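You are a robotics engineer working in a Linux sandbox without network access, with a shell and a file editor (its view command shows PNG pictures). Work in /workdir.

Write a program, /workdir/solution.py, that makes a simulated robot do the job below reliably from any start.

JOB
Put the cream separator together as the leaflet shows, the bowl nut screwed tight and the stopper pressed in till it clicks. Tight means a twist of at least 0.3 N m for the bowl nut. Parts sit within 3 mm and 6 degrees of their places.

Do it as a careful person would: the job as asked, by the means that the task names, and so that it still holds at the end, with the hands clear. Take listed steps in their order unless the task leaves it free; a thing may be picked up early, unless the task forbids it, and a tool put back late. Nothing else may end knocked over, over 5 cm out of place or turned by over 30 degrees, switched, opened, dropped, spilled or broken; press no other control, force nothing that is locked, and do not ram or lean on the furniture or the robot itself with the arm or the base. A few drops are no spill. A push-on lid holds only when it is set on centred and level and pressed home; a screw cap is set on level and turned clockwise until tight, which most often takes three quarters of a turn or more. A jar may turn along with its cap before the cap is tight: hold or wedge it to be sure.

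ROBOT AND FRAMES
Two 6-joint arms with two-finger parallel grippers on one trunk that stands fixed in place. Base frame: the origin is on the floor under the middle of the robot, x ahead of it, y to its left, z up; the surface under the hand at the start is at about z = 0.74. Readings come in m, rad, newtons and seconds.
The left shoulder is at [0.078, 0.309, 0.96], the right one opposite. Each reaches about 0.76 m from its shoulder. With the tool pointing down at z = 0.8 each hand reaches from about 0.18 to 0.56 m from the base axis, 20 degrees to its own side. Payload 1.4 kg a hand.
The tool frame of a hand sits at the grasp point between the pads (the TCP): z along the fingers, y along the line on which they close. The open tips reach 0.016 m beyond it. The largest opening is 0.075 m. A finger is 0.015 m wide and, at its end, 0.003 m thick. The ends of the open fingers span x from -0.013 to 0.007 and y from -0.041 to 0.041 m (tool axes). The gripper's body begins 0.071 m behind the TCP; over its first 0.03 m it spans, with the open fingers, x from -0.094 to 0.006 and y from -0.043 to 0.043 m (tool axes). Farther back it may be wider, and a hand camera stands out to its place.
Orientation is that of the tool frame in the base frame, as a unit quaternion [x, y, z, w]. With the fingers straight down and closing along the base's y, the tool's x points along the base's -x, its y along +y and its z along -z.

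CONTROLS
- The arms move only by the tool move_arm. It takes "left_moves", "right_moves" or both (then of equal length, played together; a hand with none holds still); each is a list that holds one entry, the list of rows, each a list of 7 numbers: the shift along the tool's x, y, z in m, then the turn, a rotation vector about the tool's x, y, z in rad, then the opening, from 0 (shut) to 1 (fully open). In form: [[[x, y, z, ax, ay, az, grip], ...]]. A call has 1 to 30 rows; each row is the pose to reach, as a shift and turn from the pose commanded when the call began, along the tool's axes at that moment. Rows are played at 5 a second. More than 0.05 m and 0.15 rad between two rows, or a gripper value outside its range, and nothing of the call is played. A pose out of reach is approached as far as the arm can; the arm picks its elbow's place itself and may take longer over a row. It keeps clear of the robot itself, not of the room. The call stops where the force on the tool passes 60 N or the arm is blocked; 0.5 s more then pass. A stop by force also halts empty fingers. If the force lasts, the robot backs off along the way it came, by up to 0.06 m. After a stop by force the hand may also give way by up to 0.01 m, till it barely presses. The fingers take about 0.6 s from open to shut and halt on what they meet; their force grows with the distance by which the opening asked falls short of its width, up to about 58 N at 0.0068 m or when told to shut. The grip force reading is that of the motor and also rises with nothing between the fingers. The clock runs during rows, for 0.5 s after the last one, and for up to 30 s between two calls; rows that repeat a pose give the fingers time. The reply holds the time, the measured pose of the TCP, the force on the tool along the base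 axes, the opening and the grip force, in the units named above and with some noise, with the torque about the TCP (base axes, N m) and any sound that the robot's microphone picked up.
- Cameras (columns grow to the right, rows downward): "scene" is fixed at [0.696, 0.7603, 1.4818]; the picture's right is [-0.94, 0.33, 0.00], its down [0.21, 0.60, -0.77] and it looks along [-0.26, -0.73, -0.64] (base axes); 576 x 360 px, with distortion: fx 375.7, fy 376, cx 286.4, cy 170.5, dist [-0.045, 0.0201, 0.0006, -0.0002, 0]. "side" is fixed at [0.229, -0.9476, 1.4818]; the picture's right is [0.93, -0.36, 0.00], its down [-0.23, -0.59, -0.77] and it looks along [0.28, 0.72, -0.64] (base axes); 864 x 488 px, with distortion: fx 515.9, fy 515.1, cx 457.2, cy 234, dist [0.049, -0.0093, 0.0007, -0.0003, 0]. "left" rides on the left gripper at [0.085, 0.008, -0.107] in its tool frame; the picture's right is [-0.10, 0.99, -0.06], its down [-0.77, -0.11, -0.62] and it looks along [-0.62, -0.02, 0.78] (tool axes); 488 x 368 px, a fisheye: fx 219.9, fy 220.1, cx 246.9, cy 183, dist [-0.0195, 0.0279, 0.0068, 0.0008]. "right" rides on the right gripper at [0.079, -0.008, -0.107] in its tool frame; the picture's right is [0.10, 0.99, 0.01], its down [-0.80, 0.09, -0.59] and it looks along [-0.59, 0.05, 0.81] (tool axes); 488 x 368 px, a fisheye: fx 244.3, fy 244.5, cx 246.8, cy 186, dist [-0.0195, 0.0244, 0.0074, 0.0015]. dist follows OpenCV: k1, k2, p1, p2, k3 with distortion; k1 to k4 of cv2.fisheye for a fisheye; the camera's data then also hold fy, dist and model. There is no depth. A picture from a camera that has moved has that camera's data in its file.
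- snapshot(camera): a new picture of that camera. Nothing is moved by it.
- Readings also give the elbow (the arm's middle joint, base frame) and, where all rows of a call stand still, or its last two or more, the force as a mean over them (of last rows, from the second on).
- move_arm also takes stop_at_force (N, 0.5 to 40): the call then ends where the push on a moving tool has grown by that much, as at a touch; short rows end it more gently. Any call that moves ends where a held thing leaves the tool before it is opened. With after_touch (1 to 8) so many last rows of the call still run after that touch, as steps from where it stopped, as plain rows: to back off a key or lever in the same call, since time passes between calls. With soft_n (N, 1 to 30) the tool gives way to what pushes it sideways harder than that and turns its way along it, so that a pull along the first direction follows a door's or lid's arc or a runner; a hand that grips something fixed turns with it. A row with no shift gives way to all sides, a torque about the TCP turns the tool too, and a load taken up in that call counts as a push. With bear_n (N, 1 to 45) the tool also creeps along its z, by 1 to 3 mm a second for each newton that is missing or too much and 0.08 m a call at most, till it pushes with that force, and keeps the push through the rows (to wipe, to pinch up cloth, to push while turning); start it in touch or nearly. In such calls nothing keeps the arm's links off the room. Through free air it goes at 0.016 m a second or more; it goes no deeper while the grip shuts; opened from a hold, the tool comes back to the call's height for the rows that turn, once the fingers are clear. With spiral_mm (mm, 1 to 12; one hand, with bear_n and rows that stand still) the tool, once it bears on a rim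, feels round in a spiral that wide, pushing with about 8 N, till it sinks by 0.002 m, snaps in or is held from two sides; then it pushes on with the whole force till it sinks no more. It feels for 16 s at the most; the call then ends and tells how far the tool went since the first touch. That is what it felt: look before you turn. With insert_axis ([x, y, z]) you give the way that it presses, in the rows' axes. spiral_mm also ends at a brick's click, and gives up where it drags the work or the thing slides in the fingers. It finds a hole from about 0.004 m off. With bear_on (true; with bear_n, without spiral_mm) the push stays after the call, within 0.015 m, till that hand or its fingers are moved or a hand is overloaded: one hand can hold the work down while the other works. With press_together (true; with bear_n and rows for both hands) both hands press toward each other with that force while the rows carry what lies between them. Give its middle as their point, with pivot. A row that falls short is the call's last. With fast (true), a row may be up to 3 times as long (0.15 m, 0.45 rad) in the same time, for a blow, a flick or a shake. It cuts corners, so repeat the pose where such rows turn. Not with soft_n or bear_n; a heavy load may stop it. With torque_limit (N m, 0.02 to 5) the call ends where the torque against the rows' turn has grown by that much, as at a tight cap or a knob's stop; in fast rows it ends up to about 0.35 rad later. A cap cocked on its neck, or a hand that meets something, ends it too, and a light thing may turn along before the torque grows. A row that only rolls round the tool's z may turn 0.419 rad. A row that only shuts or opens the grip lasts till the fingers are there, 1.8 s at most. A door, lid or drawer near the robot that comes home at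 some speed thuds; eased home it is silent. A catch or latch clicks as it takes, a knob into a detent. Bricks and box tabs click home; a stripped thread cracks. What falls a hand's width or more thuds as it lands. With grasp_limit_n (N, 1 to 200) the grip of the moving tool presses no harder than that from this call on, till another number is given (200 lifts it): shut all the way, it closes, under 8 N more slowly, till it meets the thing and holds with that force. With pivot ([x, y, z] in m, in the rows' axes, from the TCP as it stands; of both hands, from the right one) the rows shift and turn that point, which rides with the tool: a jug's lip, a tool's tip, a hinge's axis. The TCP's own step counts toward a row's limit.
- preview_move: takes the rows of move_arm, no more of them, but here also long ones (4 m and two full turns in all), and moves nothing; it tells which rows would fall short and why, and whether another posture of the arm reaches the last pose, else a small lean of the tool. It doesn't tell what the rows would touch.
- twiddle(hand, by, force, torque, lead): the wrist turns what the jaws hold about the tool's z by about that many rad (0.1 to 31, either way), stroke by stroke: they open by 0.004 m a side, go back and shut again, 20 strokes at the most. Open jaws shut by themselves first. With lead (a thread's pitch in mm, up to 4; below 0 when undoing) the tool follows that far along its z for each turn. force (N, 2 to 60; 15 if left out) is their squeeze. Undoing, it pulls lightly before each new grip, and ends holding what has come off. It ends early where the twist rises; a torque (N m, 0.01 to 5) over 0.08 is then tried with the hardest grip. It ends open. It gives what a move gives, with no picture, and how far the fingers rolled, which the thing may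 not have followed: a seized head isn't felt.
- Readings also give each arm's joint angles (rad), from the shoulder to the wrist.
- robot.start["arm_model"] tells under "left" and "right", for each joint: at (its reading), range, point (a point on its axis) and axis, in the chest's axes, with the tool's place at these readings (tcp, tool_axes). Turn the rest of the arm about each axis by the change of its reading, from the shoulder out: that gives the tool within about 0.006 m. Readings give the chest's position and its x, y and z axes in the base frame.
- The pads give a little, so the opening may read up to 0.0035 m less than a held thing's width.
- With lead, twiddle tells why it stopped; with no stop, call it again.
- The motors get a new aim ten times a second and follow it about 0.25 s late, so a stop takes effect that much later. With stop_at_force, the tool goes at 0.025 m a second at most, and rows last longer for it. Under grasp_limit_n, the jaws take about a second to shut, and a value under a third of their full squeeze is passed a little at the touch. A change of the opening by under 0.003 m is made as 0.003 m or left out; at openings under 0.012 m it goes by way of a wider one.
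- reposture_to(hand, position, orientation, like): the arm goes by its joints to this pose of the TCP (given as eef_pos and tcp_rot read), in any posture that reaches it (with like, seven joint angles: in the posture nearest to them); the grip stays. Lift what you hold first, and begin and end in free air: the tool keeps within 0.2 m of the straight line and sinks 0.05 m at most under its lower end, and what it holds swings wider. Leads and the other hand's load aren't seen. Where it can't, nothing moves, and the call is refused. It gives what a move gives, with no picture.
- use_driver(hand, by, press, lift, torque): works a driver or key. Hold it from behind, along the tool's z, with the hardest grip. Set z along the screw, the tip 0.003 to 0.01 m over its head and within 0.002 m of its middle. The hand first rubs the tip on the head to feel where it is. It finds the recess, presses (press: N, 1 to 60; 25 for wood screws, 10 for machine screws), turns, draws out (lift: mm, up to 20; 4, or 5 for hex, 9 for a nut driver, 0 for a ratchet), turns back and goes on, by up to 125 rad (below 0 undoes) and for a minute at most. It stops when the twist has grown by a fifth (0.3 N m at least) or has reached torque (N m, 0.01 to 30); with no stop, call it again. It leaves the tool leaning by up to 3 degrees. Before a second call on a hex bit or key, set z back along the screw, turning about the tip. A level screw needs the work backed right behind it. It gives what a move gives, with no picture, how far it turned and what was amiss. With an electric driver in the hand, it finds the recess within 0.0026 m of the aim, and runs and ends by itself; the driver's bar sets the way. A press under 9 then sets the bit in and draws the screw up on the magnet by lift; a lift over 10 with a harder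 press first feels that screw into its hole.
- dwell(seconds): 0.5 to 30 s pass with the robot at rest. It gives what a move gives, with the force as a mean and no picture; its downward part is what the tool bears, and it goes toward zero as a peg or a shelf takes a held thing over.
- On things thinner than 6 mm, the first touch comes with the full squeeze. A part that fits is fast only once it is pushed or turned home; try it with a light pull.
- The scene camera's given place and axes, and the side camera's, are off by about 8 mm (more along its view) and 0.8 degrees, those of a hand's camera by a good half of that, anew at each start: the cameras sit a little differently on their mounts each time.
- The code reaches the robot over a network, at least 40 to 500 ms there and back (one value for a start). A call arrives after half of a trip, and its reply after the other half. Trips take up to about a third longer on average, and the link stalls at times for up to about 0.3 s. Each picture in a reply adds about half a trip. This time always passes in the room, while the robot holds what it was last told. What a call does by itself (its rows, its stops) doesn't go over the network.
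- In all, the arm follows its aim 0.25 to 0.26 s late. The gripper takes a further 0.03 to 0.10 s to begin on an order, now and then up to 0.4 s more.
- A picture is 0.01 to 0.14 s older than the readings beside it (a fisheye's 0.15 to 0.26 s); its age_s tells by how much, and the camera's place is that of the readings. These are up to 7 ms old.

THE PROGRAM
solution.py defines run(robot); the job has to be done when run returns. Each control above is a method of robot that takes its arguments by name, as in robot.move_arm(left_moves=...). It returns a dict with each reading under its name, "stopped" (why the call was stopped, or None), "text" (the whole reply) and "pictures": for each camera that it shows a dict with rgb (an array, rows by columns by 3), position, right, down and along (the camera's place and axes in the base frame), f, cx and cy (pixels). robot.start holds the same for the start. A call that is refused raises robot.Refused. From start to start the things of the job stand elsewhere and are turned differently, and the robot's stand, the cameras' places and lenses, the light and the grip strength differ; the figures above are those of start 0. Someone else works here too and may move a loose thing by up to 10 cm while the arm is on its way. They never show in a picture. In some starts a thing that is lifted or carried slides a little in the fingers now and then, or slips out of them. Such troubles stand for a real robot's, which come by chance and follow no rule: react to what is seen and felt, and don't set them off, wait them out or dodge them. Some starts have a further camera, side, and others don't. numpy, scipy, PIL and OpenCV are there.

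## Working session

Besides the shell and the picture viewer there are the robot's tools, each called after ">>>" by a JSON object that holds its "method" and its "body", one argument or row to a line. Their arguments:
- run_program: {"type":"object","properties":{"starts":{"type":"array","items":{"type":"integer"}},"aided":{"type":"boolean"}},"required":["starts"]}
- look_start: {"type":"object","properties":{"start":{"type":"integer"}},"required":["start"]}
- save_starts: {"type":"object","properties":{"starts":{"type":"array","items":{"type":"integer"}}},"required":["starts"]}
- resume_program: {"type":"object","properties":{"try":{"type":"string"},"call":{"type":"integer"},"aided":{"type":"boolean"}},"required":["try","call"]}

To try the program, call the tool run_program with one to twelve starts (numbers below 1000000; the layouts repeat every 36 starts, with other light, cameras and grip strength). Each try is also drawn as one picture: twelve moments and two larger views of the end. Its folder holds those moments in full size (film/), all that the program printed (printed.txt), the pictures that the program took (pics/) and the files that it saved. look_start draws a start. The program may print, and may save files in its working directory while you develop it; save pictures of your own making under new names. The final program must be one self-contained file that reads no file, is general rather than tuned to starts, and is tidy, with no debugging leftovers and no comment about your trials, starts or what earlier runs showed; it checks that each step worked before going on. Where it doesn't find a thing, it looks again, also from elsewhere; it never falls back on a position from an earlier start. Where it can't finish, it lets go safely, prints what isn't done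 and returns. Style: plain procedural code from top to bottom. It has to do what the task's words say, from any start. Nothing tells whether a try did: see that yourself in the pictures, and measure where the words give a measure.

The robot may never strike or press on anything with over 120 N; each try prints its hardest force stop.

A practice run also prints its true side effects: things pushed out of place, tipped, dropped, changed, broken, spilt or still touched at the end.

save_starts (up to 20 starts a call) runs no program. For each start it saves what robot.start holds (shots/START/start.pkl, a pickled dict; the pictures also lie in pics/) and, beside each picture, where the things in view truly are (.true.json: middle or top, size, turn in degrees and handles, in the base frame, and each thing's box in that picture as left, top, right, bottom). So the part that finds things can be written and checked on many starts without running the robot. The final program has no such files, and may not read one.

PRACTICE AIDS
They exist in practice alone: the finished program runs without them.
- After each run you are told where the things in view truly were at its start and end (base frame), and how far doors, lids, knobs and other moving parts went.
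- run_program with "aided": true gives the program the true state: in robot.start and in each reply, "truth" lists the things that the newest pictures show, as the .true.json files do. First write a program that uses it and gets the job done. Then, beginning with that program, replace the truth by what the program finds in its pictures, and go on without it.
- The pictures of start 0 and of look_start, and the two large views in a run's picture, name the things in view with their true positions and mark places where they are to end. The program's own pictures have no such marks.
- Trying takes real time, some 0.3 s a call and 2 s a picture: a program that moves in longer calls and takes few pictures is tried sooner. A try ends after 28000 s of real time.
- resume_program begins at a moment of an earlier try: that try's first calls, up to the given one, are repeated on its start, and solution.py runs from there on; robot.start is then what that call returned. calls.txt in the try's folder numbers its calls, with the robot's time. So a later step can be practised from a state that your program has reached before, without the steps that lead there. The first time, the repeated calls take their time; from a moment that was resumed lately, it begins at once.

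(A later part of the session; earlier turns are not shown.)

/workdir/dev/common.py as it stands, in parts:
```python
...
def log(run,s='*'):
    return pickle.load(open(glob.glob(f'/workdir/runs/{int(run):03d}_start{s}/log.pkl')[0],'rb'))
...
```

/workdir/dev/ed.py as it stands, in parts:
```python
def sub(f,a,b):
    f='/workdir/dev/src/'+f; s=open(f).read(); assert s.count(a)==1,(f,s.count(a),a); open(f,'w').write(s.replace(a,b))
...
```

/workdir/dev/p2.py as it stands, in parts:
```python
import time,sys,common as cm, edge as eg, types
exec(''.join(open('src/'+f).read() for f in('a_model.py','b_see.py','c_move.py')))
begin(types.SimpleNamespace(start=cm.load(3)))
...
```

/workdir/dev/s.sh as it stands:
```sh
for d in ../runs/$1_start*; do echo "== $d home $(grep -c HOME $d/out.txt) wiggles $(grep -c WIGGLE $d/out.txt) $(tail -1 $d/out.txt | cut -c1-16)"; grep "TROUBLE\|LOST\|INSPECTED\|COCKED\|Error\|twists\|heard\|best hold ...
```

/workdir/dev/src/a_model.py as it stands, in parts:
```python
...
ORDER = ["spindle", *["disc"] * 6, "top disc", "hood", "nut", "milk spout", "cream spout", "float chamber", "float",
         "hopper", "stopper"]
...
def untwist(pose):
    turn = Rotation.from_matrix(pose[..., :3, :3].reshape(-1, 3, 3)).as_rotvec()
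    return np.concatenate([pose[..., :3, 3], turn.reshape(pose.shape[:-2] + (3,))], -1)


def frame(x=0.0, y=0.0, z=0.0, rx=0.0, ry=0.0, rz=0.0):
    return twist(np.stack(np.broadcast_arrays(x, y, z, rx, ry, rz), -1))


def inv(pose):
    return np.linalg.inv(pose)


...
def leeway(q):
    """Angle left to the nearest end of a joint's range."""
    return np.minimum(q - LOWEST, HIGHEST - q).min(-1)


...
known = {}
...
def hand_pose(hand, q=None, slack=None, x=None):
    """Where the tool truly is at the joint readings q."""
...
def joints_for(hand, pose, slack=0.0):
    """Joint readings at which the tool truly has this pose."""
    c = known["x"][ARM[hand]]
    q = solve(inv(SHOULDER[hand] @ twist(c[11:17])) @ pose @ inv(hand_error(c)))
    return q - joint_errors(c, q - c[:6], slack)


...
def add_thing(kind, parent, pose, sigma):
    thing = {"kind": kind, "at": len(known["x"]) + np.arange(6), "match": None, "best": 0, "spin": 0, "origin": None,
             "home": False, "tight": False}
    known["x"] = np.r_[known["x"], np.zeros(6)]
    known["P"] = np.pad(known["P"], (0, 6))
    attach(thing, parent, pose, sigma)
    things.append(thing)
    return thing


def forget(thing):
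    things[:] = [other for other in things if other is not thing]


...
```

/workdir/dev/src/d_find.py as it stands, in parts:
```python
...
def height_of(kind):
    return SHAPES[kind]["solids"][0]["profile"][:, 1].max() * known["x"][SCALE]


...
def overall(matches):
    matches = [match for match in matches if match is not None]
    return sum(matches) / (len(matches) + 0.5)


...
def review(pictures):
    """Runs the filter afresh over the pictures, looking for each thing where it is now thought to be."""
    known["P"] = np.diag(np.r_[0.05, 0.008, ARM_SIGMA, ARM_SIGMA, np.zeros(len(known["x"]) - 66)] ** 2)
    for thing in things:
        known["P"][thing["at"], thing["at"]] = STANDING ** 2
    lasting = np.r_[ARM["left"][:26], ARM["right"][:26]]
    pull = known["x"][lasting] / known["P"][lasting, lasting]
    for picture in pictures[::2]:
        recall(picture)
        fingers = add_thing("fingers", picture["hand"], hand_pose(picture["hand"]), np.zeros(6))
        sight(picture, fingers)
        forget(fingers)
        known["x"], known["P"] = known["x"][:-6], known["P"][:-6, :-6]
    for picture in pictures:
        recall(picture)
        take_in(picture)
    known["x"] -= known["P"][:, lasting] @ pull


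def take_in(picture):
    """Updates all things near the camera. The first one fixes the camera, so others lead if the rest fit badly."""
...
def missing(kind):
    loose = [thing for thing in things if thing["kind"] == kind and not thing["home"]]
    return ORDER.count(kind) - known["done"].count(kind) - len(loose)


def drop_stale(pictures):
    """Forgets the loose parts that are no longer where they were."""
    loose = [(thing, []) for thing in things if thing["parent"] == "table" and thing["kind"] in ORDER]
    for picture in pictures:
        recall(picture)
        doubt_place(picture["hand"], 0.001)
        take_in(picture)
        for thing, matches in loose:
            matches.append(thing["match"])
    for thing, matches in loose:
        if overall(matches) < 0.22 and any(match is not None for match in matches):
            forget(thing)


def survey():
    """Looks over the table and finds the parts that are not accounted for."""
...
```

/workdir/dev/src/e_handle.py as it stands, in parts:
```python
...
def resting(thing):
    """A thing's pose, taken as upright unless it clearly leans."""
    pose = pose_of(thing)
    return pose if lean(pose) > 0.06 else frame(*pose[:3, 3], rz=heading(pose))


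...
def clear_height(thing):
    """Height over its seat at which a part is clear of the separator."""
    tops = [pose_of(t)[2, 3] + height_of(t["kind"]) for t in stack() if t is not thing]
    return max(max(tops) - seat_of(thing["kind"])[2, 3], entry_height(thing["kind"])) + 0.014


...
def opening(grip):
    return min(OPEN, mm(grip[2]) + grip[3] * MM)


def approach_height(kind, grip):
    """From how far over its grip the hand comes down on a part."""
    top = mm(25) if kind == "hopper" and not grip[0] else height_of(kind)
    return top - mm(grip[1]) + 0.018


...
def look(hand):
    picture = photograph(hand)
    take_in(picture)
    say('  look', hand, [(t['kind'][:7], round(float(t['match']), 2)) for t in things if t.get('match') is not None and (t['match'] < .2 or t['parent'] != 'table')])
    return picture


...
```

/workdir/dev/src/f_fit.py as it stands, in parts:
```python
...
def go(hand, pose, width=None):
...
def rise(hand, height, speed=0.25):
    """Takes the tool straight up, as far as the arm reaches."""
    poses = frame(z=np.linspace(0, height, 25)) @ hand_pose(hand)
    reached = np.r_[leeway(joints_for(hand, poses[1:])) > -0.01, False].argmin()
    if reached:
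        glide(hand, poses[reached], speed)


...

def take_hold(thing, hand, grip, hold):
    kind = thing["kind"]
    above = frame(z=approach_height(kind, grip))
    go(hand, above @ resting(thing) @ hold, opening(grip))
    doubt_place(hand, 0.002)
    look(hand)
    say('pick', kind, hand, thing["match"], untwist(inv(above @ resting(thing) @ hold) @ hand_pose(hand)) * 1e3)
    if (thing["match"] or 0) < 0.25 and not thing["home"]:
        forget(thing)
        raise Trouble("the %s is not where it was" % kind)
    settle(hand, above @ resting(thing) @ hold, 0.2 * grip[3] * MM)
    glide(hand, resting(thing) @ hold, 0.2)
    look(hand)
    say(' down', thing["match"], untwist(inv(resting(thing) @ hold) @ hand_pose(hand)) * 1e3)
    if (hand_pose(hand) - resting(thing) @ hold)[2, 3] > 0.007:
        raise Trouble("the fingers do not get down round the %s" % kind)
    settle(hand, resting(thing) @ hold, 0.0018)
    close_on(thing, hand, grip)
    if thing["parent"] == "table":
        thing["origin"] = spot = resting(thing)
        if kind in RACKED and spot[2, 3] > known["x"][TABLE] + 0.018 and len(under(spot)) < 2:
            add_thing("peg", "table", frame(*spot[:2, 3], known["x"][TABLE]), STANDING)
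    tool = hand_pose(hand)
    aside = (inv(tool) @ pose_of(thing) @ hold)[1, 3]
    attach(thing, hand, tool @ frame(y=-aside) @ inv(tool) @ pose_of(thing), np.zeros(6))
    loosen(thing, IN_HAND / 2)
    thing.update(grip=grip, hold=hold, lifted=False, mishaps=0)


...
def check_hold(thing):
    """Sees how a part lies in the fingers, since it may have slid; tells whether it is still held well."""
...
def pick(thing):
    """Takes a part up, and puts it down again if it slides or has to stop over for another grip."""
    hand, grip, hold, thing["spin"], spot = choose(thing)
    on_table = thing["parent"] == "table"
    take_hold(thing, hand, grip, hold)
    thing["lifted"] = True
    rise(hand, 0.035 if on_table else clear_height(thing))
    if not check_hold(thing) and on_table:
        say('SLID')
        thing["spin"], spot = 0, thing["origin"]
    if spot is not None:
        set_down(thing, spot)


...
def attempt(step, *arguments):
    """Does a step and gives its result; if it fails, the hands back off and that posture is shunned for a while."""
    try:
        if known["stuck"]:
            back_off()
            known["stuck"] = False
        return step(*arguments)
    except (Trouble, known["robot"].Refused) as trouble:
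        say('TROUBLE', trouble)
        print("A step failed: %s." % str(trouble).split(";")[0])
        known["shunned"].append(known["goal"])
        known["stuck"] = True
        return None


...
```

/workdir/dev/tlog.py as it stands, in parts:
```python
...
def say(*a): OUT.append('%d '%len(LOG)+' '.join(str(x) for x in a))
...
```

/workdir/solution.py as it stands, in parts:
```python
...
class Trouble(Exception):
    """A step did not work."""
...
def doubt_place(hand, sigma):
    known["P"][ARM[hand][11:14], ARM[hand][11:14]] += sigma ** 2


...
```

```bash
cd /workdir/dev; cat ed.py; cat rp.py; cat mv.py; ls ../runs | tail -40
```

```text
def sub(f,a,b):
    f='/workdir/dev/src/'+f; s=open(f).read(); assert s.count(a)==1,(f,s.count(a),a); open(f,'w').write(s.replace(a,b))
def fn(f,name,text):
    """replace a top-level function"""
    f='/workdir/dev/src/'+f; s=open(f).read(); a=s.index('\ndef %s('%name)+1; b=s.find('\n\n\n',a); b=len(s)-1 if b<0 else b
    open(f,'w').write(s[:a]+text.strip('\n')+s[b:] if text else s[:a]+s[b+3:])
import time,sys,glob,pickle,types,common as cm, edge as eg
exec(''.join(open(f).read() for f in sorted(glob.glob('/workdir/dev/src/[a-z]_*.py'))))
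def say(*a): print(*a)
def getlog(run,s):
    L=cm.log(run,s); d=glob.glob(f'/workdir/runs/{int(run):03d}_start{s}')[0]; F=[f for f in sorted(glob.glob(d+'/pics/*.png'),key=lambda f:int(f.split('/')[-1].split('_')[0])) if '/000_' not in f]
    P=[p for e in L[1:] for p in e[2].get('pictures',{}).values()]
    for p,f in zip(P,F[len(F)-len(P):]): p['rgb']=cv2.imread(f)[...,::-1].copy()
    return L
class Replay:
    def __init__(s,L): s.L=L; s.i=0; s.start=L[0][2]
    def __getattr__(s,n):
        def f(**k):
            s.i+=1; assert s.L[s.i][0]==n,(s.i,n,s.L[s.i][0]); return s.L[s.i][2]
        return f
def overlay(p,k=2,only=None):
    im=cm.up(p['rgb'],k); cam=camera_pose(p['hand'])
    for t in things:
        if only and t['kind'] not in only or not(SHAPES[t['kind']]['solids'] or SHAPES[t['kind']]['lines']): continue
        pose=scaled(pose_of(t),size_of(t)); P=visible_outline(p,t['kind'],cam,pose,screens_for(t))[0]
        for u,v in (project(p,apply(inv(cam)@pose,P))+.5)*k-.5: cv2.circle(im,(int(u*16),int(v*16)),9,(0,255,0),-1,cv2.LINE_AA,4)
    return np.ascontiguousarray(im[::-1,::-1])
KN={'brass':'top disc','milk':'milk spout','cream':'cream spout','chamber':'float chamber'}
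def compare(tr):
    O,s=eg.things(tr); o=[]
    for (n,c),t in zip(O,tr):
        T=[pose_of(x) for x in things if x['kind']==KN.get(n,n)]
        if not T: o.append(n+' MISSING'); continue
        T=min(T,key=lambda T:norm(T[:3,3]-c)); o.append('%s %.0f'%(n[:3],norm(T[:2,3]-c[:2])*1e3)+(' (%.0f)'%(wrap(heading(T)-t['yaw']*DEG)/DEG) if n in('milk','cream') else ''))
    print('  s %.3f/%.3f'%(known['x'][0],s),'dz %.1f'%((known['x'][1]-O[0][1][2])*1e3),'yaw %.1f/%d'%(heading(pose_of(named('base')))/DEG,tr[-1]['yaw']+90),*o)
def at(L,i):
    """state after processing snapshot i"""
    x,a,t=L[min(i+1,len(L)-1)][3]; known['x']=x; arms.update(L[i][3][1]); things[:]=t
    h=L[i][1]['camera']; return prepare(L[i][2]['pictures'][h],h)
def crop(p,P,r=60,k=4,over=True,gain=1):
    u,v=project(p,apply(inv(camera_pose(p['hand'])),np.array([P])))[0]; im=overlay(p,k)[::-1,::-1] if over else cm.up(p['rgb'],k)
    im=cv2.getRectSubPix(np.ascontiguousarray(im),(2*r*k,2*r*k),(u*k,v*k))[::-1,::-1]
    return (255*(im/255.)**(1/gain)).astype(np.uint8)
def survey_pics(L,n=16):
    begin(Replay(L)); P=[]
    for i,e in enumerate(L):
        if e[0]=='snapshot' and len(P)<n:
            arms.update({h:dict(a) for h,a in e[3][1].items()}); P.append(prepare(e[2]['pictures'][e[1]['camera']],e[1]['camera']))
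    return P
def state(L,i):
    x,a,t=L[i][3]; known['x']=x; arms.update(a); things[:]=t
    n=[ORDER.index(u['kind']) for u in t if u['home']]; known['done']=ORDER[:max(n)+1] if n else []; known['robot']=Replay(L); known['shunned']=[]
    known['area']=cv2.convexHull(np.float32([c['centre'][:2] for c in L[0][2]['truth']]+[pose_of(named('leaflet'))[:2,3]])) if 'truth' in L[0][2] and named('leaflet') else None
def truth_at(L,i,name):
    while L[i][0]!='snapshot': i-=1
    return [(t['centre'],t['foot_top_z'],t['tilt']) for t in L[i][2].get('truth',[]) if name in t['name']]
def fakeP():
    a=ARM_SIGMA*np.r_[np.full(26,.02),np.ones(6)]; a[11:14]=.0015
    known['P']=np.diag(np.r_[.001,.0003,a,a,np.tile([.0004,.0004,.0003,.002,.002,.02],(len(known['x'])-66)//6)]**2)
# mv.py run: things that moved without being held
import common as cm,sys,glob,numpy as np
for d in sorted(glob.glob('../runs/%03d_start*'%int(sys.argv[1]))):
    s=d.split('start')[1]; L=cm.log(sys.argv[1],s); last={}; o=[]; clock=0
    for i,e in enumerate(L):
        clock=e[2].get('clock',clock)
        if e[0] not in('snapshot','start'): continue
        for t in e[2].get('truth',[]):
            c=np.array(t['centre']); n=t['name']
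            if 'cone' in n: continue
            if n in last and last[n] is not None:
                if abs(c[2]-last[n][1][2])>.004: last[n]=None; continue
                if np.linalg.norm(c-last[n][1])>.008: o.append('%s calls %d-%d t=%.0f by %.0f'%(n,last[n][0],i,clock,np.linalg.norm(c-last[n][1])*1e3))
            if last.get(n,1) is not None: last[n]=(i,c)
    print(s,o)
017_start0
017_start3
017_start4
017_start5
018_start100
018_start101
018_start102
018_start103
018_start104
018_start105
018_start24
018_start4
019_start101
019_start106
019_start107
019_start4
020_start108
020_start109
020_start110
020_start111
020_start112
020_start113
020_start114
020_start115
020_start116
020_start117
020_start118
020_start119
021_start109
021_start110
021_start111
021_start112
021_start113
021_start115
021_start116
021_start119
022_start113
023_start113
024_start113
025_start113
```

```bash
cd /workdir/dev; cat > ms.py <<'E'
# ms.py run: sequence of matches of loose table things over the looks
import common as cm,sys,glob,numpy as np
for d in sorted(glob.glob('../runs/%03d_start*'%int(sys.argv[1]))):
    s=d.split('start')[1]
    try: L=cm.log(sys.argv[1],s)
    except Exception: continue
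    seq={}; prev=None
    for i,e in enumerate(L[:-1]):
        if e[0]!='snapshot': continue
        T=L[i+1][3][2]; cur=[t['match'] for t in T]
        if cur==prev: continue
        prev=cur
        for t in T:
            if t['parent']=='table' and t['match'] is not None and t['kind']!='base': seq.setdefault((t['kind'],t['at'][0]),[]).append((i,t['match']))
    print('==',s)
    for k,v in seq.items():
        z=''.join(str(min(9,int(m*10))) for _,m in v)
        if '0' in z or '11' in z: print('  ',k[0],z,[i for i,m in v if m<.1][:6])
E
python ms.py 21; python mv.py 21
```

```text
== 109
   stopper 423321233322333223223344444212222222444454244443444313554444444444541015554444555455 [574]
== 110
== 111
== 112
   hood 2226635354535453545454545454502145564 [278]
== 113
   stopper 424342231143432433444332347544444444444463343334443 []
== 115
== 116
== 119
   hopper 50000 [454, 457, 461, 478]
109 []
110 ['bowl spindle calls 62-65 t=136 by 81']
111 ['blue float calls 564-567 t=989 by 83']
112 []
113 []
115 ['white milk spout calls 444-447 t=791 by 92']
116 []
119 ['milk hopper calls 451-454 t=839 by 73', 'milk hopper calls 576-579 t=1044 by 12', 'milk hopper calls 579-583 t=1052 by 12']
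```

```bash
cd /workdir/dev; python ms.py 20 | cut -c1-170; python ms.py 19 | cut -c1-170; cp -r src src_025; python - <<'E'
from ed import *
sub('a_model.py','''"match": None, "best": 0, "spin": 0, "origin": None,
             "home": False, "tight": False}''','''"match": None, "best": 0, "misses": 0, "spin": 0,
             "origin": None, "home": False, "tight": False}''')
sub('e_handle.py','''    take_in(picture)
    say('  look',''','''    take_in(picture)
    for thing in things:
        if thing["match"] is not None:
            thing["misses"] = thing["misses"] + 1 if thing["match"] < 0.12 else 0
    say('  look',''')
sub('f_fit.py','''def take_hold(thing, hand, grip, hold):
    kind = thing["kind"]
    above = frame(z=approach_height(kind, grip))
    go(hand, above @ resting(thing) @ hold, opening(grip))
    doubt_place(hand, 0.002)
    look(hand)
    say('pick', kind, hand, thing["match"], untwist(inv(above @ resting(thing) @ hold) @ hand_pose(hand)) * 1e3)
    if (thing["match"] or 0) < 0.25 and not thing["home"]:
        forget(thing)
        raise Trouble("the %s is not where it was" % kind)
''','''def hover(thing, hand, pose, width):
    """Brings a hand over a part and sees that the part is still there."""
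    go(hand, pose, width)
    doubt_place(hand, 0.002)
    look(hand)
    say('pick', thing["kind"], hand, thing["match"], untwist(inv(pose) @ hand_pose(hand)) * 1e3)
    if (thing["match"] or 0) < 0.25 and not thing["home"]:
        forget(thing)
        raise Trouble("the %s is not where it was" % thing["kind"])


def take_hold(thing, hand, grip, hold):
    kind = thing["kind"]
    above, over_rim = frame(z=approach_height(kind, grip)), frame(z=height_of(kind) + 0.01) @ resting(thing) @ hold
    if kind == "hopper" and not grip[0] and leeway(joints_for(hand, over_rim)) > 0:
        hover(thing, hand, over_rim, opening(grip))
    hover(thing, hand, above @ resting(thing) @ hold, opening(grip))
''')
sub('f_fit.py','''    loose = [thing for thing in things if thing["kind"] == kind and not thing["home"]]
    if missing(kind) and not any(thing["parent"] != "table" for thing in loose):
        return survey()
''','''    loose = [thing for thing in things if thing["kind"] == kind and not thing["home"]]
    gone = [thing for thing in on_table() if thing["misses"] > 2]
    if (missing(kind) or gone) and all(thing["parent"] == "table" for thing in loose):
        return survey()
''')
sub('d_find.py','''def drop_stale(pictures):
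    """Forgets the loose parts that are no longer where they were."""
    loose = [(thing, []) for thing in things if thing["parent"] == "table" and thing["kind"] in ORDER]
''','''def on_table():
    return [thing for thing in things if thing["parent"] == "table" and thing["kind"] in ORDER]


def drop_stale(pictures):
    """Forgets the loose parts that are no longer where they were."""
    loose = [(thing, []) for thing in on_table()]
''')
sub('d_find.py','''    for thing, matches in loose:
        if overall(''','''    for thing, matches in loose:
        thing["misses"] = 0
        if overall(''')
sub('f_fit.py','''    on_table = thing["parent"] == "table"
    take_hold(thing, hand, grip, hold)
    thing["lifted"] = True
    rise(hand, 0.035 if on_table else clear_height(thing))
    if not check_hold(thing) and on_table:''','''    from_table = thing["parent"] == "table"
    take_hold(thing, hand, grip, hold)
    thing["lifted"] = True
    rise(hand, 0.035 if from_table else clear_height(thing))
    if not check_hold(thing) and from_table:''')
sub('f_fit.py','except (Trouble, known["robot"].Refused) as trouble:','except (Trouble, known["robot"].Refused, np.linalg.LinAlgError) as trouble:')
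E
bash build.sh tlog.py x13.py; python -m pyflakes /workdir/solution.py 2>&1 | head
```

```text
== 108
== 109
== 114
== 118
   disc 5443321245452442104422447675565 [153]
== 119
== 101
== 106
   disc 54432111167775575 []
== 107
   top disc 351133646343434646445545574554 []
   milk spout 44333333333434444544333505444444455 [291]
== 4
   hood 443546445655555555555555555554501555555 [249]
2103 /workdir/solution.py
python3.13: No module named pyflakes
```

>>> {"method": "run_program", "body": {
  "starts": [120,121,122,123,124,125,126,112],
  "aided": true
}}

```text
start 120: the program ran to its end; ended at 1157 s after 706 calls; force stops 0; side effects: none; picture: runs/026_start120/film.png
truly, at the start (base frame, m): bowl spindle middle [0.565, -0.152, 0.772], turned 90.0 degrees; cone disc middle [0.212, 0.242, 0.773], turned -84.0 degrees; cone disc middle [0.22, 0.166, 0.773], turned -84.0 degrees; cone disc middle [0.229, 0.091, 0.773], turned -84.0 degrees; cone disc middle [0.237, 0.016, 0.773], turned -84.0 degrees; cone disc middle [0.291, 0.251, 0.773], turned -84.0 degrees; cone disc middle [0.299, 0.175, 0.773], turned -84.0 degrees; brass top disc middle [0.308, 0.1, 0.779], turned -84.0 degrees; bowl hood middle [0.285, -0.052, 0.765], turned -101.0 degrees; white milk spout middle [0.466, 0.274, 0.763], turned -95.0 degrees; yellow cream spout middle [0.277, -0.514, 0.754], turned 75.0 degrees; float chamber middle [0.473, 0.048, 0.762], turned -81.0 degrees; blue float middle [0.272, -0.243, 0.752], turned -32.0 degrees; milk hopper middle [0.504, -0.513, 0.779], turned 148.0 degrees; bowl nut middle [0.392, -0.286, 0.746], turned -71.0 degrees; black stopper middle [0.316, 0.024, 0.802], turned -84.0 degrees
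truly, at the end (base frame, m): bowl spindle middle [0.414, -0.127, 0.865], turned 88.0 degrees; cone disc middle [0.414, -0.127, 0.861], turned 158.0 degrees; cone disc middle [0.415, -0.127, 0.858], turned -159.0 degrees; cone disc middle [0.414, -0.127, 0.855], turned -114.0 degrees; cone disc middle [0.414, -0.126, 0.852], turned -159.0 degrees; cone disc middle [0.414, -0.127, 0.85], turned 135.0 degrees; cone disc middle [0.414, -0.127, 0.847], turned 158.0 degrees; brass top disc middle [0.414, -0.127, 0.87], turned -127.0 degrees; bowl hood middle [0.414, -0.127, 0.863], turned -131.0 degrees; white milk spout middle [0.401, -0.095, 0.856], turned 116.0 degrees; yellow cream spout middle [0.407, -0.161, 0.882], turned -103.0 degrees; float chamber middle [0.414, -0.126, 0.912], turned -99.0 degrees; blue float middle [0.412, -0.126, 0.919], turned -131.0 degrees; milk hopper middle [0.415, -0.127, 0.966], turned -168.0 degrees; bowl nut middle [0.414, -0.127, 0.894], turned 112.0 degrees; black stopper middle [0.415, -0.127, 0.975], turned -116.0 degrees
A step failed: the fingers do not get down round the disc.
The separator is put together.

start 121: the program ran to its end; ended at 1219 s after 692 calls; force stops 0; side effects: none; picture: runs/026_start121/film.png
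truly, at the start (base frame, m): bowl spindle middle [0.437, -0.272, 0.768], turned -90.0 degrees; cone disc middle [0.339, 0.295, 0.768], turned -94.0 degrees; cone disc middle [0.333, 0.212, 0.768], turned -94.0 degrees; cone disc middle [0.327, 0.13, 0.768], turned -94.0 degrees; cone disc middle [0.321, 0.047, 0.768], turned -94.0 degrees; cone disc middle [0.426, 0.289, 0.768], turned -94.0 degrees; cone disc middle [0.42, 0.206, 0.768], turned -94.0 degrees; brass top disc middle [0.414, 0.123, 0.775], turned -94.0 degrees; bowl hood middle [0.339, -0.196, 0.76], turned 15.0 degrees; white milk spout middle [0.574, 0.248, 0.757], turned -133.0 degrees; yellow cream spout middle [0.321, -0.496, 0.748], turned 98.0 degrees; float chamber middle [0.574, 0.062, 0.756], turned -67.0 degrees; blue float middle [0.52, -0.285, 0.745], turned 95.0 degrees; milk hopper middle [0.515, -0.498, 0.774], turned 96.0 degrees; bowl nut middle [0.634, -0.075, 0.739], turned -79.0 degrees; black stopper middle [0.408, 0.041, 0.8], turned -94.0 degrees
truly, at the end (base frame, m): bowl spindle middle [0.473, -0.115, 0.869], turned -101.0 degrees; cone disc middle [0.474, -0.115, 0.855], turned -62.0 degrees; cone disc middle [0.474, -0.115, 0.858], turned 166.0 degrees; cone disc middle [0.474, -0.115, 0.861], turned -165.0 degrees; cone disc middle [0.474, -0.115, 0.864], turned -165.0 degrees; cone disc middle [0.473, -0.114, 0.849], turned -98.0 degrees; cone disc middle [0.474, -0.114, 0.852], turned -97.0 degrees; brass top disc middle [0.474, -0.115, 0.874], turned -150.0 degrees; bowl hood middle [0.473, -0.115, 0.866], turned 11.0 degrees; white milk spout middle [0.463, -0.078, 0.859], turned 107.0 degrees; yellow cream spout middle [0.459, -0.149, 0.887], turned -114.0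 degrees; float chamber middle [0.475, -0.115, 0.92], turned -73.0 degrees; milk hopper middle [0.475, -0.115, 0.979], turned 143.0 degrees; bowl nut middle [0.473, -0.115, 0.9], turned -115.0 degrees; black stopper middle [0.475, -0.115, 0.989], turned -38.0 degrees
The separator is put together.

start 122: the program ran to its end; ended at 1158 s after 648 calls; force stops 0; side effects: none; picture: runs/026_start122/film.png
truly, at the start (base frame, m): bowl spindle middle [0.472, -0.2, 0.768], turned -54.0 degrees; cone disc middle [0.313, 0.369, 0.769], turned -95.0 degrees; cone disc middle [0.307, 0.292, 0.769], turned -95.0 degrees; cone disc middle [0.3, 0.215, 0.769], turned -95.0 degrees; cone disc middle [0.293, 0.138, 0.769], turned -95.0 degrees; cone disc middle [0.394, 0.362, 0.769], turned -95.0 degrees; cone disc middle [0.387, 0.285, 0.769], turned -95.0 degrees; brass top disc middle [0.38, 0.208, 0.775], turned -95.0 degrees; bowl hood middle [0.328, -0.168, 0.761], turned -125.0 degrees; white milk spout middle [0.552, 0.306, 0.759], turned -110.0 degrees; yellow cream spout middle [0.244, -0.422, 0.75], turned 62.0 degrees; float chamber middle [0.587, 0.073, 0.758], turned 78.0 degrees; blue float middle [0.6, -0.136, 0.747], turned 163.0 degrees; milk hopper middle [0.444, -0.464, 0.775], turned 25.0 degrees; bowl nut middle [0.324, 0.043, 0.741], turned 75.0 degrees; black stopper middle [0.374, 0.131, 0.799], turned -95.0 degrees
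truly, at the end (base frame, m): cone disc middle [0.439, -0.034, 0.85], turned -57.0 degrees; cone disc middle [0.438, -0.034, 0.853], turned -43.0 degrees; cone disc middle [0.438, -0.034, 0.856], turned -17.0 degrees; cone disc middle [0.439, -0.034, 0.858], turned 163.0 degrees; cone disc middle [0.438, -0.035, 0.844], turned -179.0 degrees; cone disc middle [0.438, -0.034, 0.847], turned -97.0 degrees; brass top disc middle [0.439, -0.034, 0.868], turned -95.0 degrees; bowl hood middle [0.439, -0.034, 0.861], turned 64.0 degrees; white milk spout middle [0.429, -0.001, 0.853], turned 105.0 degrees; yellow cream spout middle [0.424, -0.067, 0.879], turned -114.0 degrees; float chamber middle [0.439, -0.035, 0.91], turned 60.0 degrees; blue float middle [0.438, -0.035, 0.918], turned -172.0 degrees; milk hopper middle [0.438, -0.036, 0.966], turned 86.0 degrees; bowl nut middle [0.439, -0.034, 0.892], turned 159.0 degrees; black stopper middle [0.438, -0.036, 0.974], turned -65.0 degrees
The separator is put together.

start 123: the program ran to its end; ended at 1459 s after 740 calls; force stops 0; side effects: none; picture: runs/026_start123/film.png
truly, at the start (base frame, m): bowl spindle middle [0.36, -0.25, 0.777], turned 75.0 degrees; cone disc middle [0.268, 0.324, 0.777], turned -91.0 degrees; cone disc middle [0.267, 0.247, 0.777], turned -91.0 degrees; cone disc middle [0.266, 0.17, 0.777], turned -91.0 degrees; cone disc middle [0.264, 0.093, 0.777], turned -91.0 degrees; cone disc middle [0.349, 0.323, 0.777], turned -91.0 degrees; cone disc middle [0.348, 0.246, 0.777], turned -91.0 degrees; brass top disc middle [0.346, 0.169, 0.784], turned -91.0 degrees; bowl hood middle [0.249, -0.197, 0.77], turned 117.0 degrees; white milk spout middle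 [0.327, -0.52, 0.767], turned -90.0 degrees; yellow cream spout middle [0.507, 0.394, 0.759], turned 42.0 degrees; float chamber middle [0.515, 0.104, 0.766], turned 95.0 degrees; blue float middle [0.559, 0.009, 0.756], turned -119.0 degrees; milk hopper middle [0.596, -0.363, 0.783], turned 89.0 degrees; bowl nut middle [0.288, -0.043, 0.75], turned -57.0 degrees; black stopper middle [0.345, 0.092, 0.807], turned -91.0 degrees
truly, at the end (base frame, m): bowl spindle middle [0.422, -0.069, 0.871], turned 82.0 degrees; cone disc middle [0.422, -0.069, 0.858], turned -60.0 degrees; cone disc middle [0.422, -0.068, 0.861], turned -134.0 degrees; cone disc middle [0.422, -0.069, 0.864], turned -130.0 degrees; cone disc middle [0.422, -0.069, 0.867], turned 155.0 degrees; cone disc middle [0.422, -0.068, 0.852], turned -89.0 degrees; cone disc middle [0.422, -0.069, 0.855], turned 158.0 degrees; brass top disc middle [0.422, -0.069, 0.876], turned -69.0 degrees; bowl hood middle [0.423, -0.069, 0.869], turned 75.0 degrees; white milk spout middle [0.412, -0.036, 0.861], turned 109.0 degrees; yellow cream spout middle [0.411, -0.103, 0.887], turned -111.0 degrees; float chamber middle [0.423, -0.071, 0.918], turned 75.0 degrees; blue float middle [0.423, -0.071, 0.926], turned -134.0 degrees; milk hopper middle [0.424, -0.071, 0.974], turned 132.0 degrees; black stopper middle [0.424, -0.071, 0.982], turned -109.0 degrees
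A step failed: the hood is not where it was.
The separator is put together.

start 124: the program ran to its end; ended at 1159 s after 693 calls; force stops 0; side effects: none; picture: runs/026_start124/film.png
truly, at the start (base frame, m): bowl spindle middle [0.439, -0.213, 0.767], turned 18.0 degrees; cone disc middle [0.222, 0.321, 0.767], turned -84.0 degrees; cone disc middle [0.231, 0.244, 0.767], turned -84.0 degrees; cone disc middle [0.239, 0.167, 0.767], turned -84.0 degrees; cone disc middle [0.248, 0.091, 0.767], turned -84.0 degrees; cone disc middle [0.303, 0.33, 0.767], turned -84.0 degrees; cone disc middle [0.312, 0.253, 0.767], turned -84.0 degrees; brass top disc middle [0.32, 0.176, 0.773], turned -84.0 degrees; bowl hood middle [0.57, -0.14, 0.759], turned -57.0 degrees; white milk spout middle [0.439, 0.312, 0.757], turned -105.0 degrees; yellow cream spout middle [0.257, -0.285, 0.748], turned -143.0 degrees; float chamber middle [0.481, 0.136, 0.756], turned -120.0 degrees; blue float middle [0.515, -0.004, 0.745], turned 57.0 degrees; milk hopper middle [0.6, -0.443, 0.773], turned 4.0 degrees; bowl nut middle [0.249, -0.018, 0.739], turned -122.0 degrees; black stopper middle [0.329, 0.099, 0.797], turned -84.0 degrees
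truly, at the end (base frame, m): bowl spindle middle [0.425, -0.05, 0.861], turned -2.0 degrees; cone disc middle [0.425, -0.05, 0.857], turned 100.0 degrees; cone disc middle [0.425, -0.05, 0.854], turned 121.0 degrees; cone disc middle [0.425, -0.05, 0.851], turned -135.0 degrees; cone disc middle [0.425, -0.05, 0.848], turned -134.0 degrees; cone disc middle [0.424, -0.049, 0.845], turned -49.0 degrees; cone disc middle [0.425, -0.05, 0.842], turned -36.0 degrees; brass top disc middle [0.425, -0.05, 0.866], turned -43.0 degrees; bowl hood middle [0.425, -0.05, 0.859], turned -45.0 degrees; white milk spout middle [0.409, -0.019, 0.852], turned 116.0 degrees; yellow cream spout middle [0.416, -0.084, 0.878], turned -105.0 degrees; float chamber middle [0.424, -0.05, 0.909], turned -159.0 degrees; blue float middle [0.425, -0.051, 0.916], turned 109.0 degrees; milk hopper middle [0.424, -0.05, 0.964], turned 54.0 degrees; bowl nut middle [0.425, -0.05, 0.89], turned 96.0 degrees; black stopper middle [0.424, -0.05, 0.973], turned -38.0 degrees
A step failed: the fingers do not get down round the disc.
A step failed: the fingers do not get down round the disc.
A step failed: the fingers do not get down round the disc.
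The separator is put together.

start 125: the program ran to its end; ended at 1225 s after 712 calls; force stops 0; side effects: none; picture: runs/026_start125/film.png
truly, at the start (base frame, m): bowl spindle middle [0.343, -0.076, 0.778], turned -136.0 degrees; cone disc middle [0.317, 0.4, 0.778], turned -90.0 degrees; cone disc middle [0.317, 0.322, 0.778], turned -90.0 degrees; cone disc middle [0.317, 0.244, 0.778], turned -90.0 degrees; cone disc middle [0.317, 0.166, 0.778], turned -90.0 degrees; cone disc middle [0.399, 0.4, 0.778], turned -90.0 degrees; cone disc middle [0.399, 0.322, 0.778], turned -90.0 degrees; brass top disc middle [0.399, 0.244, 0.785], turned -90.0 degrees; bowl hood middle [0.523, -0.16, 0.771], turned 85.0 degrees; white milk spout middle [0.337, -0.368, 0.768], turned 45.0 degrees; yellow cream spout middle [0.533, 0.362, 0.759], turned 51.0 degrees; float chamber middle [0.543, 0.197, 0.767], turned 40.0 degrees; blue float middle [0.681, -0.132, 0.757], turned 82.0 degrees; milk hopper middle [0.554, -0.356, 0.784], turned -83.0 degrees; bowl nut middle [0.37, -0.16, 0.751], turned -116.0 degrees; black stopper middle [0.399, 0.166, 0.809], turned -90.0 degrees
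truly, at the end (base frame, m): bowl spindle middle [0.478, 0.008, 0.874], turned -98.0 degrees; cone disc middle [0.478, 0.008, 0.869], turned 119.0 degrees; cone disc middle [0.479, 0.008, 0.866], turned 134.0 degrees; cone disc middle [0.479, 0.008, 0.863], turned 157.0 degrees; cone disc middle [0.479, 0.008, 0.86], turned -173.0 degrees; cone disc middle [0.479, 0.008, 0.858], turned -150.0 degrees; cone disc middle [0.479, 0.008, 0.855], turned -173.0 degrees; brass top disc middle [0.478, 0.009, 0.879], turned -119.0 degrees; bowl hood middle [0.478, 0.008, 0.871], turned 100.0 degrees; white milk spout middle [0.464, 0.041, 0.864], turned 113.0 degrees; yellow cream spout middle [0.467, -0.026, 0.89], turned -109.0 degrees; float chamber middle [0.478, 0.008, 0.922], turned 17.0 degrees; blue float middle [0.479, 0.008, 0.929], turned 105.0 degrees; milk hopper middle [0.477, 0.008, 0.978], turned -41.0 degrees; bowl nut middle [0.478, 0.008, 0.903], turned -12.0 degrees; black stopper middle [0.477, 0.008, 0.987], turned -52.0 degrees
The separator is put together.

start 126: the program ran to its end; ended at 1235 s after 710 calls; force stops 0; side effects: none; picture: runs/026_start126/film.png
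truly, at the start (base frame, m): bowl spindle middle [0.471, -0.088, 0.772], turned -54.0 degrees; cone disc middle [0.358, 0.456, 0.773], turned -96.0 degrees; cone disc middle [0.349, 0.37, 0.773], turned -96.0 degrees; cone disc middle [0.34, 0.284, 0.773], turned -96.0 degrees; cone disc middle [0.331, 0.198, 0.773], turned -96.0 degrees; cone disc middle [0.449, 0.447, 0.773], turned -96.0 degrees; cone disc middle [0.44, 0.361, 0.773], turned -96.0 degrees; brass top disc middle [0.431, 0.275, 0.78], turned -96.0 degrees; bowl hood middle [0.339, -0.007, 0.764], turned 108.0 degrees; white milk spout middle [0.324, -0.298, 0.762], turned 76.0 degrees; yellow cream spout middle [0.567, 0.506, 0.752], turned 99.0 degrees; float chamber middle [0.587, 0.297, 0.761], turned -73.0 degrees; blue float middle [0.587, -0.07, 0.749], turned 77.0 degrees; milk hopper middle [0.564, -0.388, 0.78], turned 63.0 degrees; bowl nut middle [0.33, 0.071, 0.742], turned -172.0 degrees; black stopper middle [0.422, 0.188, 0.806], turned -96.0 degrees
truly, at the end (base frame, m): bowl spindle middle [0.481, 0.036, 0.878], turned -14.0 degrees; cone disc middle [0.48, 0.036, 0.864], turned -179.0 degrees; cone disc middle [0.48, 0.037, 0.867], turned -91.0 degrees; cone disc middle [0.48, 0.037, 0.87], turned -61.0 degrees; cone disc middle [0.481, 0.037, 0.873], turned -48.0 degrees; cone disc middle [0.481, 0.036, 0.857], turned -179.0 degrees; cone disc middle [0.481, 0.036, 0.861], turned 180.0 degrees; brass top disc middle [0.48, 0.037, 0.884], turned -125.0 degrees; bowl hood middle [0.48, 0.037, 0.876], turned 98.0 degrees; white milk spout middle [0.47, 0.074, 0.868], turned 106.0 degrees; yellow cream spout middle [0.466, 0.0, 0.897], turned -115.0 degrees; float chamber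 middle [0.482, 0.035, 0.931], turned -101.0 degrees; milk hopper middle [0.48, 0.034, 0.994], turned 123.0 degrees; bowl nut middle [0.481, 0.036, 0.911], turned 82.0 degrees; black stopper middle [0.48, 0.034, 1.003], turned -74.0 degrees
A step failed: the left arm was stopped in row 10 (left hand): the arm was blocked.
The separator is put together.

start 112: the program ran to its end; ended at 1432 s after 743 calls; force stops 0; side effects: none; picture: runs/026_start112/film.png
truly, at the start (base frame, m): bowl spindle middle [0.335, -0.114, 0.776], turned 152.0 degrees; cone disc middle [0.357, 0.402, 0.777], turned -92.0 degrees; cone disc middle [0.355, 0.325, 0.777], turned -92.0 degrees; cone disc middle [0.353, 0.248, 0.777], turned -92.0 degrees; cone disc middle [0.35, 0.171, 0.777], turned -92.0 degrees; cone disc middle [0.438, 0.4, 0.777], turned -92.0 degrees; cone disc middle [0.436, 0.323, 0.777], turned -92.0 degrees; brass top disc middle [0.433, 0.246, 0.783], turned -92.0 degrees; bowl hood middle [0.615, -0.039, 0.769], turned -93.0 degrees; white milk spout middle [0.397, -0.428, 0.767], turned -111.0 degrees; yellow cream spout middle [0.57, 0.374, 0.758], turned -50.0 degrees; float chamber middle [0.611, 0.149, 0.766], turned -23.0 degrees; blue float middle [0.33, -0.039, 0.755], turned 115.0 degrees; milk hopper middle [0.666, -0.26, 0.782], turned 126.0 degrees; bowl nut middle [0.326, 0.081, 0.749], turned -17.0 degrees; black stopper middle [0.431, 0.169, 0.806], turned -92.0 degrees
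truly, at the end (base frame, m): bowl spindle middle [0.506, 0.007, 0.871], turned 82.0 degrees; cone disc middle [0.506, 0.007, 0.857], turned 135.0 degrees; cone disc middle [0.506, 0.007, 0.86], turned 135.0 degrees; cone disc middle [0.506, 0.007, 0.863], turned 154.0 degrees; cone disc middle [0.506, 0.007, 0.866], turned -174.0 degrees; cone disc middle [0.506, 0.006, 0.852], turned -171.0 degrees; cone disc middle [0.506, 0.007, 0.855], turned -95.0 degrees; brass top disc middle [0.506, 0.006, 0.875], turned -124.0 degrees; bowl hood middle [0.506, 0.006, 0.868], turned -118.0 degrees; white milk spout middle [0.497, 0.04, 0.861], turned 107.0 degrees; yellow cream spout middle [0.495, -0.025, 0.887], turned -113.0 degrees; float chamber middle [0.508, 0.009, 0.918], turned -17.0 degrees; blue float middle [0.507, 0.009, 0.925], turned 129.0 degrees; milk hopper middle [0.507, 0.009, 0.973], turned 154.0 degrees; bowl nut middle [0.506, 0.007, 0.899], turned 166.0 degrees; black stopper middle [0.507, 0.009, 0.982], turned -67.0 degrees
The separator is put together.
```

```bash
cd /workdir/dev; bash s.sh 026 6
```

```text
== ../runs/026_start112 home 16 wiggles 0 744 real 2972.52
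497   twists [0.25, 0.33, 0.4, 0.5, 0.5, 0.54, 0.57, 0.59] 51.2
703   press 26 w 0.0214 -3.2 -1.3 -8.3 lean 0.5 turn 29.8  F[-0.3, 1.7, 11.4] M[-0.2, 0.06, -0.05]  heard: snap
728   centre [-1.7 -1.6] [0.6, -0.1, -0.2]
729   centre [-1.7 -1.2] [2.6, -1.3, 1.9]
730   centre [-1.7 -0.8] [3.3, -0.1, 1.2]
731   centre [-1.3 -0.2] [2.6, -1.4, 2.2]
The separator is put together.
== ../runs/026_start120 home 16 wiggles 1 707 real 2672.39
179 TROUBLE the fingers do not get down round the disc
467   twists [0.21, 0.37, 0.44, 0.46, 0.54, 0.56, 0.64] 59.0
670   press 38 w 0.0214 -3.2 0.7 -2.4 lean 1.5 turn -37.9  F[-1.8, -0.9, 12.2] M[0.23, -0.18, -0.03]  heard: snap
693   centre [2.3 0.1] [-2.1, -1.3, 0.3]
694   centre [2.  0.9] [-1.9, 0.9, 1.0]
695   centre [0.6 0.9] [-1.9, -1.8, 0.6]
A step failed: the fingers do not get down round the disc.
The separator is put together.
== ../runs/026_start121 home 16 wiggles 1 693 real 2952.91
471   twists [0.28, 0.38, 0.47, 0.51, 0.54, 0.64, 0.69] 56.3
676   press 26 w 0.0236 -4.4 0.3 -7.2 lean 1.7 turn 60.2  F[-3.2, -1.0, 11.8] M[0.1, -0.29, -0.01]  heard: snap
The separator is put together.
== ../runs/026_start122 home 16 wiggles 0 649 real 2622.95
433   twists [0.27, 0.36, 0.43, 0.61, 0.51, 0.61, 0.68] 56.4
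632   press 38 w 0.0220 -3.7 -2.5 -5.6 lean 1.8 turn 30.9  F[0.1, 0.4, 11.7] M[-0.01, -0.21, -0.01]  heard: snap
The separator is put together.
== ../runs/026_start123 home 16 wiggles 0 741 real 3234.30
325 TROUBLE the hood is not where it was
517   twists [0.18, 0.33, 0.37, 0.45, 0.46, 0.5, 0.59, 0.59] 56.0
703   press 26 w 0.0218 -0.1 -3.0 -3.2 lean 1.4 turn -15.6  F[1.5, 2.5, 13.6] M[0.05, -0.12, -0.02]  heard: snap
728   centre [0.5 2.8] [-1.1, -1.7, -0.4]
729   centre [0.6 2.1] [-2.0, -2.1, 0.3]
A step failed: the hood is not where it was.
The separator is put together.
== ../runs/026_start124 home 16 wiggles 0 694 real 2675.59
161 TROUBLE the fingers do not get down round the disc
169 TROUBLE the fingers do not get down round the disc
233 TROUBLE the fingers do not get down round the disc
472   twists [0.14, 0.27, 0.4, 0.45, 0.49, 0.51, 0.47, 0.44, 0.36, 0.34, 0.27, 0.22] 57.6
486   twists [0.13, 0.22, 0.43, 0.55, 0.64] 57.3
677   press 38 w 0.0218 -4.1 -0.3 -4.8 lean 1.0 turn 36.7  F[-0.2, -1.6, 13.2] M[0.22, 0.05, -0.04]  heard: snap
A step failed: the fingers do not get down round the disc.
The separator is put together.
== ../runs/026_start125 home 16 wiggles 0 713 real 2999.50
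471   twists [0.08, 0.23, 0.35, 0.42, 0.44, 0.46, 0.51, 0.55, 0.61] 53.4
493   twists [0.38, 0.48, 0.62, 0.63] 52.9
696   press 26 w 0.0224 -4.2 2.1 -6.7 lean 1.8 turn 37.4  F[-1.8, 0.8, 10.7] M[-0.26, -0.15, 0.03]  heard: snap
The separator is put together.
== ../runs/026_start126 home 16 wiggles 0 711 real 2787.36
436   twists [0.1, 0.31, 0.35, 0.46, 0.41, 0.43, 0.49, 0.55, 0.59] 60.1
650 TROUBLE the left arm was stopped in row 10 (left hand): the arm was blocked; the commanded pose is now the measured one
672   centre [-3.7  0.4] [1.0, 0.3, 0.7]
673   centre [-3.7  0.4] [2.3, 0.8, 1.3]
674   centre [-1.8 -0. ] [1.6, 1.0, 0.4]
693   centre [-2.3 -0.2] [1.5, 1.8, 0.3]
A step failed: the left arm was stopped in row 10 (left hand): the arm was blocked.
The separator is put together.
```

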